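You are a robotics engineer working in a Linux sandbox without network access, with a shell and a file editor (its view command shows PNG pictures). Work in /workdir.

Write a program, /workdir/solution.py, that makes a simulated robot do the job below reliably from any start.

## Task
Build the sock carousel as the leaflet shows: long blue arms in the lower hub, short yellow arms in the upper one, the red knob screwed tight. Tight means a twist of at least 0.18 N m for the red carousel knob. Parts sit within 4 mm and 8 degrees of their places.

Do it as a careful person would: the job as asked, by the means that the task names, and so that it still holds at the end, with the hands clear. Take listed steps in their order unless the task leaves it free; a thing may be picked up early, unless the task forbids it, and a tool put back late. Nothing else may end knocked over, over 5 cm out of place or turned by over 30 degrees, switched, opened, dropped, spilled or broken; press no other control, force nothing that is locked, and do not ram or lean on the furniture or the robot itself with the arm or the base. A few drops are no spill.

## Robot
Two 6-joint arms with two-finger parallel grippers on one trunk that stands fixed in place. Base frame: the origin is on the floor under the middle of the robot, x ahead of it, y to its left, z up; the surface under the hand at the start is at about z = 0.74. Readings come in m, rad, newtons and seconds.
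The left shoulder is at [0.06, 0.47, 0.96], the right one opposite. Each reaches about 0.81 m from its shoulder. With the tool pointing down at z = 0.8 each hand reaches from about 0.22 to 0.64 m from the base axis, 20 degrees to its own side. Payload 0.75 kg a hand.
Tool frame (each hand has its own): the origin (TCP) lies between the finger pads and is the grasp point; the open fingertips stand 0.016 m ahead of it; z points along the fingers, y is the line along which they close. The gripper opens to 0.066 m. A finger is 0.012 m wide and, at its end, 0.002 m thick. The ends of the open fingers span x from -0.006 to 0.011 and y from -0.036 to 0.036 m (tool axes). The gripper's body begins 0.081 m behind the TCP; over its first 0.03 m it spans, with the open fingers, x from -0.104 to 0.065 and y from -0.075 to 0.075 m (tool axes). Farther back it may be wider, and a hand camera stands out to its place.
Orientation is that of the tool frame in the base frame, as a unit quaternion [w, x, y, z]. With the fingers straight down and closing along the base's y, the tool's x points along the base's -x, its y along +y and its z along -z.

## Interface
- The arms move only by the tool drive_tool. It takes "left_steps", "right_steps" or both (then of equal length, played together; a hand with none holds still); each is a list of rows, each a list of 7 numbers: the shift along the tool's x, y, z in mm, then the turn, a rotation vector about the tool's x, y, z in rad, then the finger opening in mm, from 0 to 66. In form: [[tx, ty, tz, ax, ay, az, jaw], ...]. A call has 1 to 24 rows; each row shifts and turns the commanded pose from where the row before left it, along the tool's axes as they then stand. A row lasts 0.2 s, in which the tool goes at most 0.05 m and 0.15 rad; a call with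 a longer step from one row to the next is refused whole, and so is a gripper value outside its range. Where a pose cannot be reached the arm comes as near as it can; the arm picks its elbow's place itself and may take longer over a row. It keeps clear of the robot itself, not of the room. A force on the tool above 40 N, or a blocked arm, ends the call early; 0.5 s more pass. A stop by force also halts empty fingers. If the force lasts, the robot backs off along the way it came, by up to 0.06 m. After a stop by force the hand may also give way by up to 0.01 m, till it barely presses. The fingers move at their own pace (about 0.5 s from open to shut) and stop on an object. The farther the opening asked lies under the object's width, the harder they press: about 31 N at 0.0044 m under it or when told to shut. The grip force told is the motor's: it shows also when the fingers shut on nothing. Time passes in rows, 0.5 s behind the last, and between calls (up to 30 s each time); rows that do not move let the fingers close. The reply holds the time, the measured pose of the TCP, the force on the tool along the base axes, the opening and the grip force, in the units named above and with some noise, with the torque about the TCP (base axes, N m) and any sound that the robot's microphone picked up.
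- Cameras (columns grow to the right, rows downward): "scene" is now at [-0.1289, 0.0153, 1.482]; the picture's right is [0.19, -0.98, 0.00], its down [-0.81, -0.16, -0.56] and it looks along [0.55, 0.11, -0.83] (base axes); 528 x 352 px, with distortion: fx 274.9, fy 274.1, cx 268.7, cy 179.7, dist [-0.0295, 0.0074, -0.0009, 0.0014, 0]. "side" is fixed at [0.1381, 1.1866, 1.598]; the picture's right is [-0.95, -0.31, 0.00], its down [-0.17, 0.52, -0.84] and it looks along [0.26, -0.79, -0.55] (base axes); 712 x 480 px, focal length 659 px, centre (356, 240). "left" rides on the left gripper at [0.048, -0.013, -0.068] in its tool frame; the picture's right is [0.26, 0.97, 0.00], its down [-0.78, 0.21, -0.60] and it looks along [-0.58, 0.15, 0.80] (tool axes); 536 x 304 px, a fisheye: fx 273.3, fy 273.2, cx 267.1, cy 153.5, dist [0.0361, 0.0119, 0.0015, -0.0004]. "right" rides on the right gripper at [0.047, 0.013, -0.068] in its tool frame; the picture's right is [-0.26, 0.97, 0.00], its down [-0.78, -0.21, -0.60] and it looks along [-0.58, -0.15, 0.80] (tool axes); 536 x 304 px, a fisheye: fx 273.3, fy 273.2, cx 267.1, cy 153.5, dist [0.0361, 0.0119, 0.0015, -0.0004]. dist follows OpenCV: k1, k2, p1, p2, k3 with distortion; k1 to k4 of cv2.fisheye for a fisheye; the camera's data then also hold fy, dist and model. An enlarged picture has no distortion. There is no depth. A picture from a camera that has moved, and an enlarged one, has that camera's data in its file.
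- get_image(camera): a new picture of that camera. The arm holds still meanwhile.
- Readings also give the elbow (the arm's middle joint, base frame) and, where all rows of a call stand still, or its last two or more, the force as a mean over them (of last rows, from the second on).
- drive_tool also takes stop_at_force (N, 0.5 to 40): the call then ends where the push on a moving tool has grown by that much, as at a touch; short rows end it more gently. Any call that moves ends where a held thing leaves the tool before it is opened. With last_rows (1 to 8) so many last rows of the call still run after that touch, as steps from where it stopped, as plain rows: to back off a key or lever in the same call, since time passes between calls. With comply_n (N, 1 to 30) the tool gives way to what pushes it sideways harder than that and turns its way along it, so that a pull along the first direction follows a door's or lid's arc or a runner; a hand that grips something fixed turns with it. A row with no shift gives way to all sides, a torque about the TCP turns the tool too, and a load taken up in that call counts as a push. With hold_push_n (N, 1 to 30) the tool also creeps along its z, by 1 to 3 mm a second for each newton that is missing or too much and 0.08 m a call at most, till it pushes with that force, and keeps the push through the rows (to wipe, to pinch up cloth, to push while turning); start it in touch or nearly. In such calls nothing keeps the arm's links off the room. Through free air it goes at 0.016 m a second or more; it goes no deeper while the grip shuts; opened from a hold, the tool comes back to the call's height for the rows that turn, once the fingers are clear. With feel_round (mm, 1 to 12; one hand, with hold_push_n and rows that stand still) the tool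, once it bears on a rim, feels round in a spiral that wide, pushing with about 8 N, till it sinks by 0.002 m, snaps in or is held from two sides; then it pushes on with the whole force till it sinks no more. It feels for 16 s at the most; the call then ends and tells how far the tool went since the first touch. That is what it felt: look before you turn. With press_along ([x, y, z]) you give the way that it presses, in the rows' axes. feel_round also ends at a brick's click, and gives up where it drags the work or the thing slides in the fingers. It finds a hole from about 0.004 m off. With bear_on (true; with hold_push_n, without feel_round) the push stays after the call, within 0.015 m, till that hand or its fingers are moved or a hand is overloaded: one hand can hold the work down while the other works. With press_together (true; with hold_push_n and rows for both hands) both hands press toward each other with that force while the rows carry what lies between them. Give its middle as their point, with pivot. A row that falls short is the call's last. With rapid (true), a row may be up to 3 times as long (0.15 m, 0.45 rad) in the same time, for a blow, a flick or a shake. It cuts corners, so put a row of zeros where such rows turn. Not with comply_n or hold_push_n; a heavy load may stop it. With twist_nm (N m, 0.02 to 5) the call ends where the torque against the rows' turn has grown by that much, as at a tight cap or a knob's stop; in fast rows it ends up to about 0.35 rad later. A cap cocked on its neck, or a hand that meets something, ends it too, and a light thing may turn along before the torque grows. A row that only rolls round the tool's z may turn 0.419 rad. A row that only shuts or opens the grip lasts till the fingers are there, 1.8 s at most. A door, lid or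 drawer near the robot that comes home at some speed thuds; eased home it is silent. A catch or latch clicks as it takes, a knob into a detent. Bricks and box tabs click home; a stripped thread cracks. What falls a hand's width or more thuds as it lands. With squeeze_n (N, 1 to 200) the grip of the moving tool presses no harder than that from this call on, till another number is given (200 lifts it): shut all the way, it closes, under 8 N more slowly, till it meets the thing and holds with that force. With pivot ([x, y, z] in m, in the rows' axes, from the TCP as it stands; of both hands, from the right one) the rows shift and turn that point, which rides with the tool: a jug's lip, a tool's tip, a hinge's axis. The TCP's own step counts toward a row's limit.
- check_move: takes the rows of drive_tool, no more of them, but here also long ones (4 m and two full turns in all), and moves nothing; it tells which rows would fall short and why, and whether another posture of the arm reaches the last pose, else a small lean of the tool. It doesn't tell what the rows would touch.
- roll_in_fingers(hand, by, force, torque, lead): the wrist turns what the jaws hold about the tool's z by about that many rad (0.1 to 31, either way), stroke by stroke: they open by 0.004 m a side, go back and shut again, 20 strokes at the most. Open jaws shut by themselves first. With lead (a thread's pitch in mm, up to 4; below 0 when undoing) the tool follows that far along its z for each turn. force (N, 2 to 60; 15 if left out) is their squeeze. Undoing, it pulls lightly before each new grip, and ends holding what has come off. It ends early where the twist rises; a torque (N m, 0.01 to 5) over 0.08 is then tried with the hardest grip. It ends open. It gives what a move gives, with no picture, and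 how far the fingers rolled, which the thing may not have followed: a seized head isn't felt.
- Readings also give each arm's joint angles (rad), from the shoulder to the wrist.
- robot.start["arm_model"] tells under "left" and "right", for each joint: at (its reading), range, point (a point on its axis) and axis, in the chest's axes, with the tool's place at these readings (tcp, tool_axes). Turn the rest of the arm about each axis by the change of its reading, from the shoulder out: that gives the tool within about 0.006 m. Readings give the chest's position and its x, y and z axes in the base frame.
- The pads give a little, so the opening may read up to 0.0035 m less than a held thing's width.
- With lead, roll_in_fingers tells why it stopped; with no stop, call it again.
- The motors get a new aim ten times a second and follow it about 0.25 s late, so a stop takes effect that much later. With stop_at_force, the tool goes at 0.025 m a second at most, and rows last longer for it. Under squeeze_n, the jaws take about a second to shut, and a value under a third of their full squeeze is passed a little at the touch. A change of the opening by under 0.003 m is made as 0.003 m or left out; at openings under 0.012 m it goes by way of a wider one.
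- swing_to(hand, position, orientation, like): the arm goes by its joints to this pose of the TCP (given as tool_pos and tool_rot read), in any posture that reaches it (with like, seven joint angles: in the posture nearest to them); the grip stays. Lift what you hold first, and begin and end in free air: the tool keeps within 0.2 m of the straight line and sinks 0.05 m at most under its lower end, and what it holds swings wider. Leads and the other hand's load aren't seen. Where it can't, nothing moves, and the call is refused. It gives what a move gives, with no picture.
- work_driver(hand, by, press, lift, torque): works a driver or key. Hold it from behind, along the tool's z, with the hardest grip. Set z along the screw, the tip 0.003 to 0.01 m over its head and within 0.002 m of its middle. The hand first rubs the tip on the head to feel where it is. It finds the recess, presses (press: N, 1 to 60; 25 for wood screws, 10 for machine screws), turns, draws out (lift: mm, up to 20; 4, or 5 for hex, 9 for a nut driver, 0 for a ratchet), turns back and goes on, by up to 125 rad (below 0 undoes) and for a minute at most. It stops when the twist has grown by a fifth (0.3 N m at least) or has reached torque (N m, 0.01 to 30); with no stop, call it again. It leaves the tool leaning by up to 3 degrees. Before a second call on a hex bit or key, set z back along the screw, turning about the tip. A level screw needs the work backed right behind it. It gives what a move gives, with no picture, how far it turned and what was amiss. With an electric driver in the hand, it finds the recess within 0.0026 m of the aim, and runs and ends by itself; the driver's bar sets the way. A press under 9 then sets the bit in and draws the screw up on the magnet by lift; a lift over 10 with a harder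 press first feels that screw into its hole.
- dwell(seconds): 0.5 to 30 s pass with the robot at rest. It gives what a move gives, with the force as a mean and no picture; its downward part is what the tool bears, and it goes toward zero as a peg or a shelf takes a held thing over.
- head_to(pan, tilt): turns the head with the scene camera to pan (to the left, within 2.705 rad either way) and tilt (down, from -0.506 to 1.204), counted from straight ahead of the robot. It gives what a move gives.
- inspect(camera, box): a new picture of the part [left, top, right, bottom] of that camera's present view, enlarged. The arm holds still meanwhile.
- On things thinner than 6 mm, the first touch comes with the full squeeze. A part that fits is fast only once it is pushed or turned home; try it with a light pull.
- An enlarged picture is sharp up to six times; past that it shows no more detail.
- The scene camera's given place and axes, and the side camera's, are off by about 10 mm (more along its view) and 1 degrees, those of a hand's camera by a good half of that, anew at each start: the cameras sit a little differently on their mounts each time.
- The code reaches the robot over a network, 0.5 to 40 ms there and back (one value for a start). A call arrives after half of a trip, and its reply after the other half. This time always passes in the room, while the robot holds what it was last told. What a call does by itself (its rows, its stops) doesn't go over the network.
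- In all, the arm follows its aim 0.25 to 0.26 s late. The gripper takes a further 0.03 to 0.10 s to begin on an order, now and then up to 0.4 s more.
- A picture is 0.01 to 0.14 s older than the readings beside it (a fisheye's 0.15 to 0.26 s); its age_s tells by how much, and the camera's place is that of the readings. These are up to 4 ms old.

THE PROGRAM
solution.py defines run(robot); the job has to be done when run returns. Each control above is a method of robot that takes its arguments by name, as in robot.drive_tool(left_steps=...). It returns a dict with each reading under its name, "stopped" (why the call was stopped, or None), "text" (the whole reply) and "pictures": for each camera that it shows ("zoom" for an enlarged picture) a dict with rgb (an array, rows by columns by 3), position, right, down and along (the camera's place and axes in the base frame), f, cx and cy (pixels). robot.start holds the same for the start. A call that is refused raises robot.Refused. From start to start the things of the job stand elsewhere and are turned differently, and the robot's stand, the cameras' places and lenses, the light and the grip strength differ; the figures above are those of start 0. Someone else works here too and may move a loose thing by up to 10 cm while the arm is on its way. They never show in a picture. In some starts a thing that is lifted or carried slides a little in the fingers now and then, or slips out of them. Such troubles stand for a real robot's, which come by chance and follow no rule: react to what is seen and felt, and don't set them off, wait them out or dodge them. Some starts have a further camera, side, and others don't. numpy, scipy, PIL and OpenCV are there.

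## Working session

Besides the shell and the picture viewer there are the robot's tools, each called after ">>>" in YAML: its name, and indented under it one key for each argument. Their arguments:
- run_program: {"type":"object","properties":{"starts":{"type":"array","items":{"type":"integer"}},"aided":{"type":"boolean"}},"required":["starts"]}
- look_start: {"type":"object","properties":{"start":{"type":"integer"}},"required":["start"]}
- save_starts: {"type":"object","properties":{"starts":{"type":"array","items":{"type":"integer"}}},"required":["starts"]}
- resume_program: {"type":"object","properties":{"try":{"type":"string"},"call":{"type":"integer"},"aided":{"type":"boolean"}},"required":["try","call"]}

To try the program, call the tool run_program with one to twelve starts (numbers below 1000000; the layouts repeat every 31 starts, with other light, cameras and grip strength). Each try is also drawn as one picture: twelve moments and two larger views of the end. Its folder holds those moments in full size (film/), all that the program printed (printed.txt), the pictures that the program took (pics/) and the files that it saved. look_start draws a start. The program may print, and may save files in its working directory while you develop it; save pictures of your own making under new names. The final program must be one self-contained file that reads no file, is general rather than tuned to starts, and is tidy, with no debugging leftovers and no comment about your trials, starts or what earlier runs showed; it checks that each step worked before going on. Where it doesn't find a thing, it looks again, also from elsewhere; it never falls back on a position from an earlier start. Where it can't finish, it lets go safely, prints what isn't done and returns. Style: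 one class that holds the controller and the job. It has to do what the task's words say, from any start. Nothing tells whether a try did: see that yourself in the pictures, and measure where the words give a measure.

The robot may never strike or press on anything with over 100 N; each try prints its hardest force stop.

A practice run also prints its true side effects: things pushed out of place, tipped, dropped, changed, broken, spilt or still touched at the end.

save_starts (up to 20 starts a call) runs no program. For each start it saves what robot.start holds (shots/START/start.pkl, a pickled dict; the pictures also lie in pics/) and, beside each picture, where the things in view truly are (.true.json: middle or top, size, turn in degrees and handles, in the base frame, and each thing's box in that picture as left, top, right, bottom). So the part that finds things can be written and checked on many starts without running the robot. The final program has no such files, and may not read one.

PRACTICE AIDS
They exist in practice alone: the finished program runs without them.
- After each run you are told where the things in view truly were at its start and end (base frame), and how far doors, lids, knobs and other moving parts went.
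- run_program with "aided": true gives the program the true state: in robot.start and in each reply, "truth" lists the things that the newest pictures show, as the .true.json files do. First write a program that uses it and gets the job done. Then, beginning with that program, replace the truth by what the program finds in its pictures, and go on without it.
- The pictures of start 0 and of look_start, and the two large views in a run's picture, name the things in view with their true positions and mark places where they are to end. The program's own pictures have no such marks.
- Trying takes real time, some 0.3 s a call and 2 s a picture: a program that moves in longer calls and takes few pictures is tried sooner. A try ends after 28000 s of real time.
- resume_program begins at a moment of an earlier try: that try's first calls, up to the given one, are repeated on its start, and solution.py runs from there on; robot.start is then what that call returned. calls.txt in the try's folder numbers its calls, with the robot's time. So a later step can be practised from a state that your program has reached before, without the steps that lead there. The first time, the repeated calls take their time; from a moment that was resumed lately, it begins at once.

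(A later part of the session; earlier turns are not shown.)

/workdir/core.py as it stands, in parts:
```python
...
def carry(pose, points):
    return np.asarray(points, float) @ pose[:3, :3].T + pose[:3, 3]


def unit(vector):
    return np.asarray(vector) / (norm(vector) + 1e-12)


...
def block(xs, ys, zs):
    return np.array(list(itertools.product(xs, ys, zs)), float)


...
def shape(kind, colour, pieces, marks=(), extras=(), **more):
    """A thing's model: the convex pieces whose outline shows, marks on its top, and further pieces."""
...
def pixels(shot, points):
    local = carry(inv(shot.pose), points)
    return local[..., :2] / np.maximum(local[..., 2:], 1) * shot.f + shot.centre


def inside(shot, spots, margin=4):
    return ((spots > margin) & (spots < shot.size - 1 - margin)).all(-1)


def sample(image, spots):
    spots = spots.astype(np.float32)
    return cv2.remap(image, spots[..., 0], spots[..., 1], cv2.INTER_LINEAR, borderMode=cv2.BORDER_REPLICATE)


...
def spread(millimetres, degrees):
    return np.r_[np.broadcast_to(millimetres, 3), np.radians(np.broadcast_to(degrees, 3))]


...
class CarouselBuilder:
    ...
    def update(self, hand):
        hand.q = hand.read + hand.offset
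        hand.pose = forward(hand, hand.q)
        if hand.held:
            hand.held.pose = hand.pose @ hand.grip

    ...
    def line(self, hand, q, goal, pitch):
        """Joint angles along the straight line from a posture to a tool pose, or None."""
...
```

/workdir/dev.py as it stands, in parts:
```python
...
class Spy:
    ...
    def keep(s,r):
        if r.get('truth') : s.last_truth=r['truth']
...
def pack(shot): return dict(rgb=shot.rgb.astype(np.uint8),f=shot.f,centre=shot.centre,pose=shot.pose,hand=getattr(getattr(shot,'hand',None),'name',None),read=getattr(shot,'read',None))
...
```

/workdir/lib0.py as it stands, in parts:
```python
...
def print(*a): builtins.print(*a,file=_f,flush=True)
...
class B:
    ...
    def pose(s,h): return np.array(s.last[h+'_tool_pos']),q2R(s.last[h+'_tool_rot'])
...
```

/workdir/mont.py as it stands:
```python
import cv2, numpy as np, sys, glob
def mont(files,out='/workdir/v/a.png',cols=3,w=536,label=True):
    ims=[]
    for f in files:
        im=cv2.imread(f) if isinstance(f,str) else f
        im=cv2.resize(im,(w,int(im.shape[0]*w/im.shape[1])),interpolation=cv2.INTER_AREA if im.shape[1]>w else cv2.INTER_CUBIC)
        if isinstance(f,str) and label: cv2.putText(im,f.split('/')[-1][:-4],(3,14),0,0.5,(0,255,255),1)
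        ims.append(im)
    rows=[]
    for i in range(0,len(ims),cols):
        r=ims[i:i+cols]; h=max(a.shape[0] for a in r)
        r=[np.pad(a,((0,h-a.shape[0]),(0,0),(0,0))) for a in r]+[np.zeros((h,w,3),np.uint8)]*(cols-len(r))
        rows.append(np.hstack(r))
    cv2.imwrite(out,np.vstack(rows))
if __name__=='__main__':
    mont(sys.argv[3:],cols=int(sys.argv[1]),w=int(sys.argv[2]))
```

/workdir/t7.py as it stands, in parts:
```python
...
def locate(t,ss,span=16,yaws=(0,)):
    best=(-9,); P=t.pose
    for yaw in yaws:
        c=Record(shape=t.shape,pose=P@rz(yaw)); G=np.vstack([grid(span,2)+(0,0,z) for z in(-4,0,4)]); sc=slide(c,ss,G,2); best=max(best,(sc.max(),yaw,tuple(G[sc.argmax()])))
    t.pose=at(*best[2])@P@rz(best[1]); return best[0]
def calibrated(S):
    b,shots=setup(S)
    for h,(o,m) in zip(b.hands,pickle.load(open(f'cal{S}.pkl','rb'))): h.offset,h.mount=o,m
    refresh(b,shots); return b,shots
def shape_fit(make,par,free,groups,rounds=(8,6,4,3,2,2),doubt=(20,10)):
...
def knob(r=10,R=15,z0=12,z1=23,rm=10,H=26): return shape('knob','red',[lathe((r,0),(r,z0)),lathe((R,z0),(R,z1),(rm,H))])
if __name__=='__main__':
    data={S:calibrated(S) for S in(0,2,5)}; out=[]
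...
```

View /workdir/v/a.png

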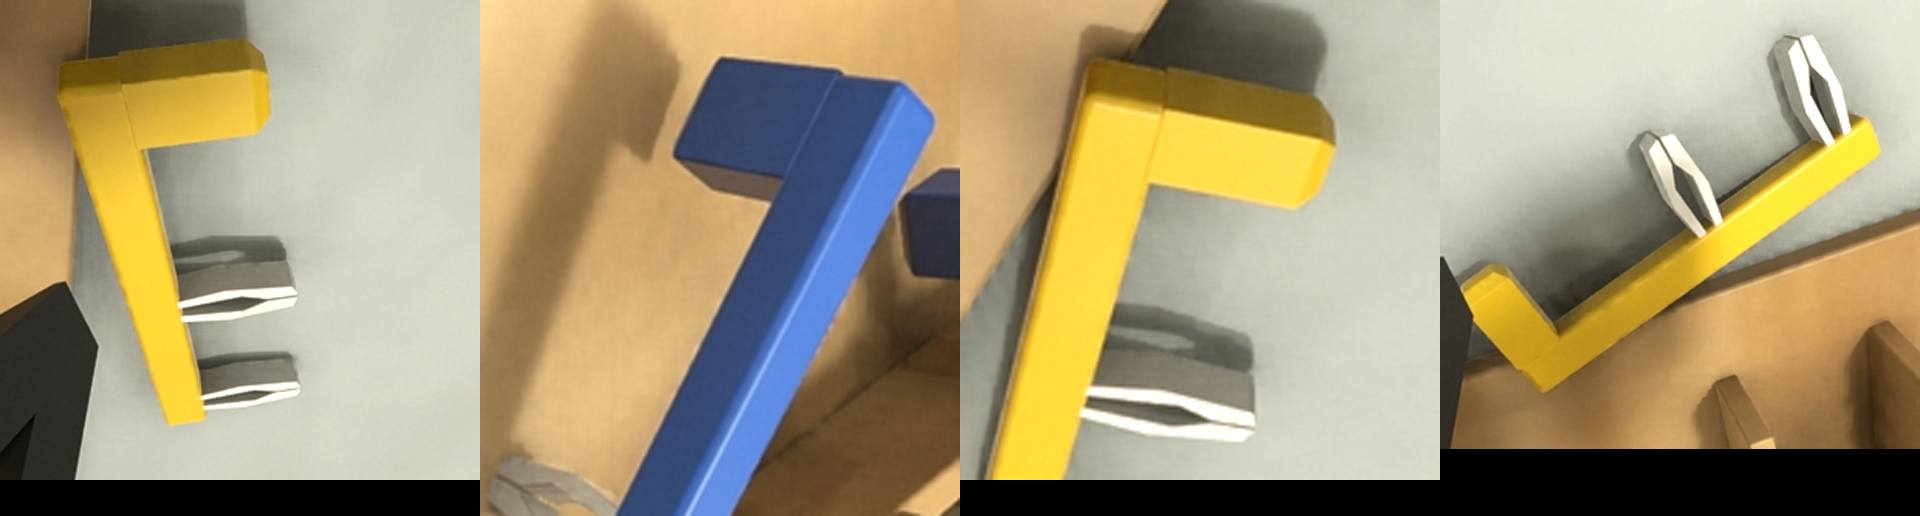

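```bash
cd /workdir; cat > t8.py <<'E'
from t7 import *
def arm(colour='blue',L=128,x0=-5.6,wy=3.5,hb=10,tx=5.6,ty=4,lt=22,cl=3,ci=1.3,bv=.5):
    bar=np.vstack([block((x0,x0+L),(-wy+bv,wy-bv),(bv,hb-bv)),block((x0+bv,x0+L-bv),(-wy,wy),(bv,hb-bv)),block((x0+bv,x0+L-bv),(-wy+bv,wy-bv),(0,hb))])
    return shape('arm',colour,[bar,np.vstack([block((-tx,tx),(-ty,ty),(0,cl-lt)),block((ci-tx,tx-ci),(ci-ty,ty-ci),(-lt,))])])
if __name__=='__main__':
  data={S:calibrated(S) for S in(0,2,5)}; out=[]; keep={}
  for colour,L in(('blue',128),('yellow',94)):
    groups=[]
    for S,(b,shots) in data.items():
        al=[s for s in shots if s.what==colour+' arm']
        for g in {id(s.guess):s.guess for s in al}.values():
            ss=[s for s in al if s.guess is g]; res=[]; m=arm(colour,L)
            for roll in(0,180) if abs(g[2,2])<.5 else (0,):
                t=Record(shape=m,pose=g@at(*m.middle)@rx(roll)@at(*-m.middle)); locate(t,ss); base=[s.pose for s in ss]; fit([t],[spread(10,10)],ss,(20,14,10,6,4,3,2)); res.append((t.match,t))
                for s,p in zip(ss,base): s.pose=p
            t=max(res,key=lambda r:r[0])[1]; print(S,[round(r[0],2) for r in res],t.pose[:3,3],end='; ')
            if t.match>.7: groups.append((t,ss,spread(10,10)))
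    import inspect; par={k:v.default for k,v in inspect.signature(arm).parameters.items()}; par.update(colour=colour,L=L)
    par,ims=shape_fit(arm,par,'L x0 wy hb tx ty lt cl ci'.split(),groups,(3,2,2,2)); keep[colour]=groups
  pickle.dump({c:[(t.pose,[pack(s)|dict(pose=s.fitted) for s in ss]) for t,ss,_ in g] for c,g in keep.items()},open('armfits.pkl','wb'))
  # side-on rectified views
  ims=[]
  for c,g in keep.items():
    sc=[(abs(unit(s.fitted[:3,3]-t.pose[:3,3])@t.pose[:3,1]),t,s) for t,ss,_ in g for s in ss]; sc.sort(key=lambda x:-x[0])
    for _,t,s in sc[:3]:
        s.pose=s.fitted; y=4*np.sign((s.pose[:3,3]-t.pose[:3,3])@t.pose[:3,1]); X,Z=np.meshgrid(np.arange(-10,130,1/6),np.arange(15,-30,-1/6)); im=sample(s.rgb,pixels(s,carry(t.pose,np.stack([X,X*0+y,Z],-1))))[...,::-1].astype(np.uint8).copy()
        for x in range(0,130,10): cv2.line(im,((x+10)*6,250),((x+10)*6,270),(0,0,255)); cv2.putText(im,str(x),((x+10)*6+2,266),0,.4,(0,0,255))
        ims.append(im)
  mont(ims,cols=2,w=840)
E
time python3 t8.py
```

```text
0 [np.float64(0.95)] [326.89 388.04 760.8 ]; 0 [np.float64(0.9)] [488.69 293.15 773.69]; 0 [np.float64(0.84)] [516.88 329.03 771.87]; 0 [np.float64(0.85)] [518.38 369.1  771.76]; 0 [np.float64(0.95)] [601.57 535.49 760.15]; 2 [np.float64(0.93)] [610.57 445.24 766.4 ]; 2 [np.float64(0.85)] [507.8  282.93 771.33]; 2 [np.float64(0.85)] [507.93 322.94 771.8 ]; 2 [np.float64(0.85)] [507.86 363.36 771.6 ]; 2 [np.float64(0.93)] [613.56 241.13 773.15]; 5 [np.float64(0.85)] [415.27 518.27 759.21]; 5 [np.float64(0.75)] [400.37 246.4  767.37]; 5 [np.float64(0.89)] [579.29 315.84 771.63]; 5 [np.float64(0.57)] [536.43 373.1  772.01]; 5 [np.float64(0.76)] [678.59 487.74 762.95]; {'L': 126.91, 'x0': -5.26, 'wy': 3.52, 'hb': 9.53, 'tx': 5.47, 'ty': 3.61, 'lt':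 20.24, 'cl': 2.61, 'ci': 1.65} sd [0.18 0.06 0.03 0.07 0.05 0.07 1.04 1.04 0.74] [np.float64(0.97), np.float64(0.98), np.float64(0.85), np.float64(0.87), np.float64(0.99), np.float64(0.98), np.float64(0.86), np.float64(0.87), np.float64(0.88), np.float64(0.94), np.float64(0.94), np.float64(0.94), np.float64(0.9), np.float64(0.98)]
0 [np.float64(0.72), np.float64(0.46)] [ 489.08 -102.44  755.5 ]; 0 [np.float64(0.76)] [ 505.35 -273.25  778.48]; 0 [np.float64(0.75)] [ 505.34 -233.72  778.21]; 0 [np.float64(0.77)] [ 505.49 -193.36  778.58]; 0 [np.float64(0.84), np.float64(0.36)] [ 604.26 -400.67  750.61]; 2 [np.float64(0.83)] [ 517.96 -207.04  774.21]; 2 [np.float64(0.84)] [ 520.2  -247.19  773.68]; 2 [np.float64(0.83)] [ 522.3  -287.05  773.68]; 2 [np.float64(0.83)] [ 524.67 -327.22  773.54]; 2 [np.float64(0.83)] [ 527.02 -367.3   774.42]; 5 [np.float64(0.87)] [ 361.81 -192.03  762.48]; 5 [np.float64(0.84)] [ 565.05 -303.85  778.69]; 5 [np.float64(0.85)] [ 564.9  -263.53  779.32]; 5 [np.float64(0.87)] [ 564.38 -223.26  779.17]; 5 [np.float64(0.86)] [ 563.36 -183.19  778.89]; {'L': 93.08, 'x0': -5.25, 'wy': 3.77, 'hb': 9.39, 'tx': 5.4, 'ty': 3.84, 'lt': 20.32, 'cl': 2.7, 'ci': 1.71} sd [0.12 0.05 0.03 0.07 0.03 0.05 0.2  0.24 0.18] [np.float64(0.83), np.float64(0.9), np.float64(0.9), np.float64(0.89), np.float64(0.9), np.float64(0.89), np.float64(0.92), np.float64(0.93), np.float64(0.92), np.float64(0.93), np.float64(0.91), np.float64(0.9), np.float64(0.92), np.float64(0.9), np.float64(0.9)]
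real	0m10.556s
user	0m9.014s
sys	0m1.732s
```

View /workdir/v/a.png

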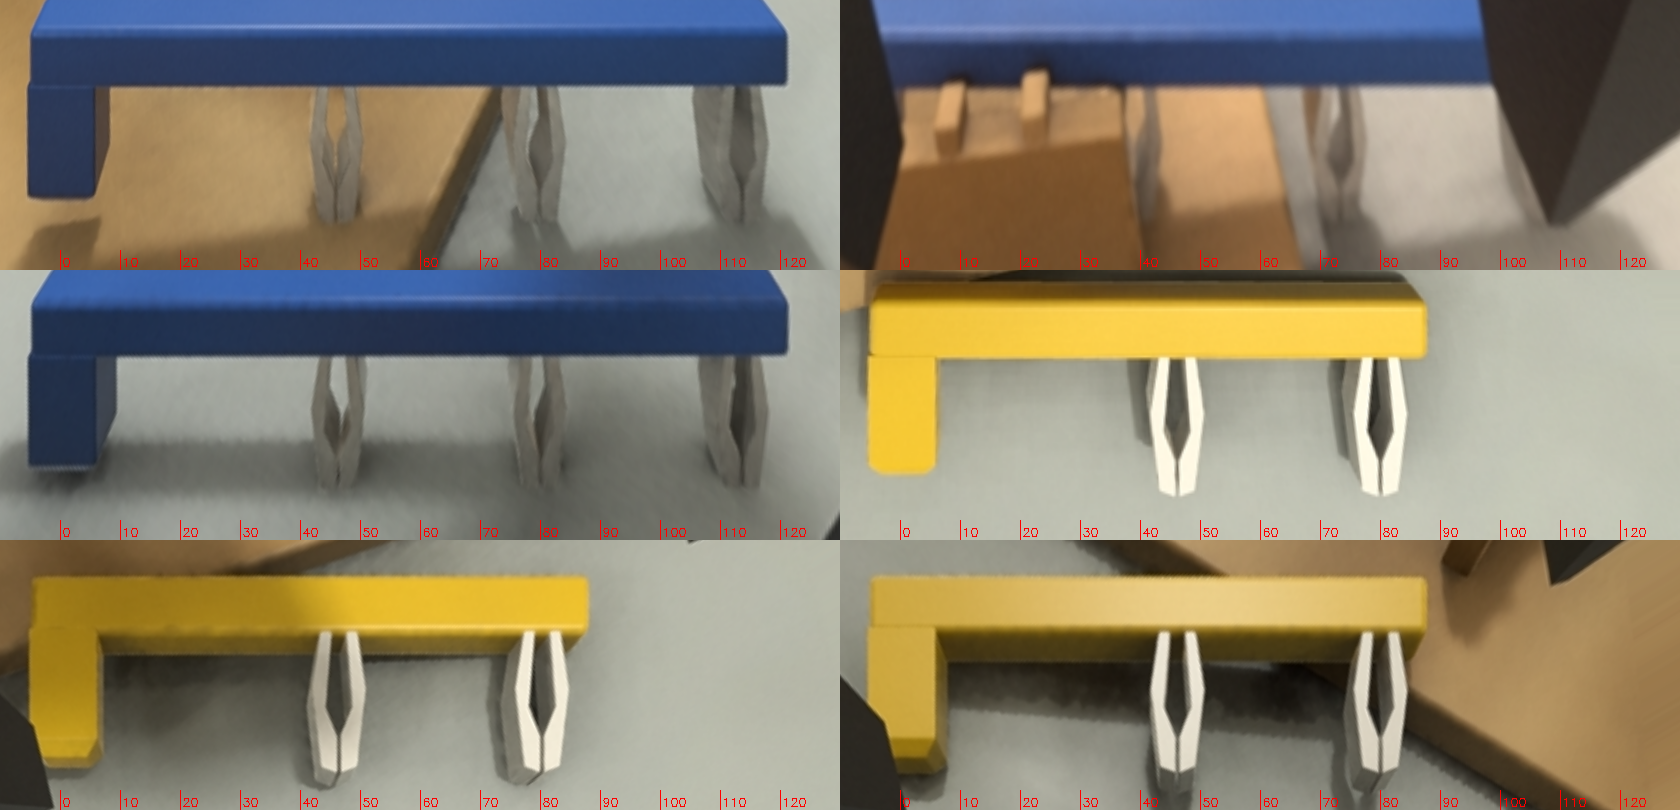

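```bash
cd /workdir; cat > t9.py <<'E'
from t7 import *
ims=[]
for S in(2,0):
  b,shots=calibrated(S)
  for h in b.hands:
    ss=[s for s in shots if s.what=='board' and s.hand is h]
    for z in((748,778) if S==2 else (748,)):
        y0=510 if h is b.left else -90
        Y,X=np.meshgrid(np.arange(y0,y0-330,-.55),np.arange(680,350,-.55)); P=np.stack([X,Y,X*0+z],-1); acc=[]
        for s in ss:
            u=pixels(s,P); im=sample(s.rgb,u); ok=inside(s,u)&(im.max(-1)>45); acc.append(np.where(ok[...,None],im,np.nan))
        im=np.nan_to_num(np.nanmean(acc,0))[...,::-1].astype(np.uint8).copy()
        for x in range(360,680,20): r=int((680-x)/.55); cv2.line(im,(0,r),(600,r),(255,255,0) if x%100==0 else (90,90,90)) if x%100==0 else cv2.line(im,(0,r),(15,r),(0,0,255)); cv2.putText(im,str(x),(0,r-2),0,.35,(0,0,255))
        for y in range(y0-10,y0-330,-20): c=int((y0-y)/.55); cv2.line(im,(c,585 if y%100 else 0),(c,600),(255,255,0)); cv2.putText(im,str(abs(y)),(c+2,596),0,.35,(0,0,255))
        ims.append(im)
mont(ims,cols=3,w=600)
E
python3 t9.py 2>/dev/null
```

```text
(no output)
```

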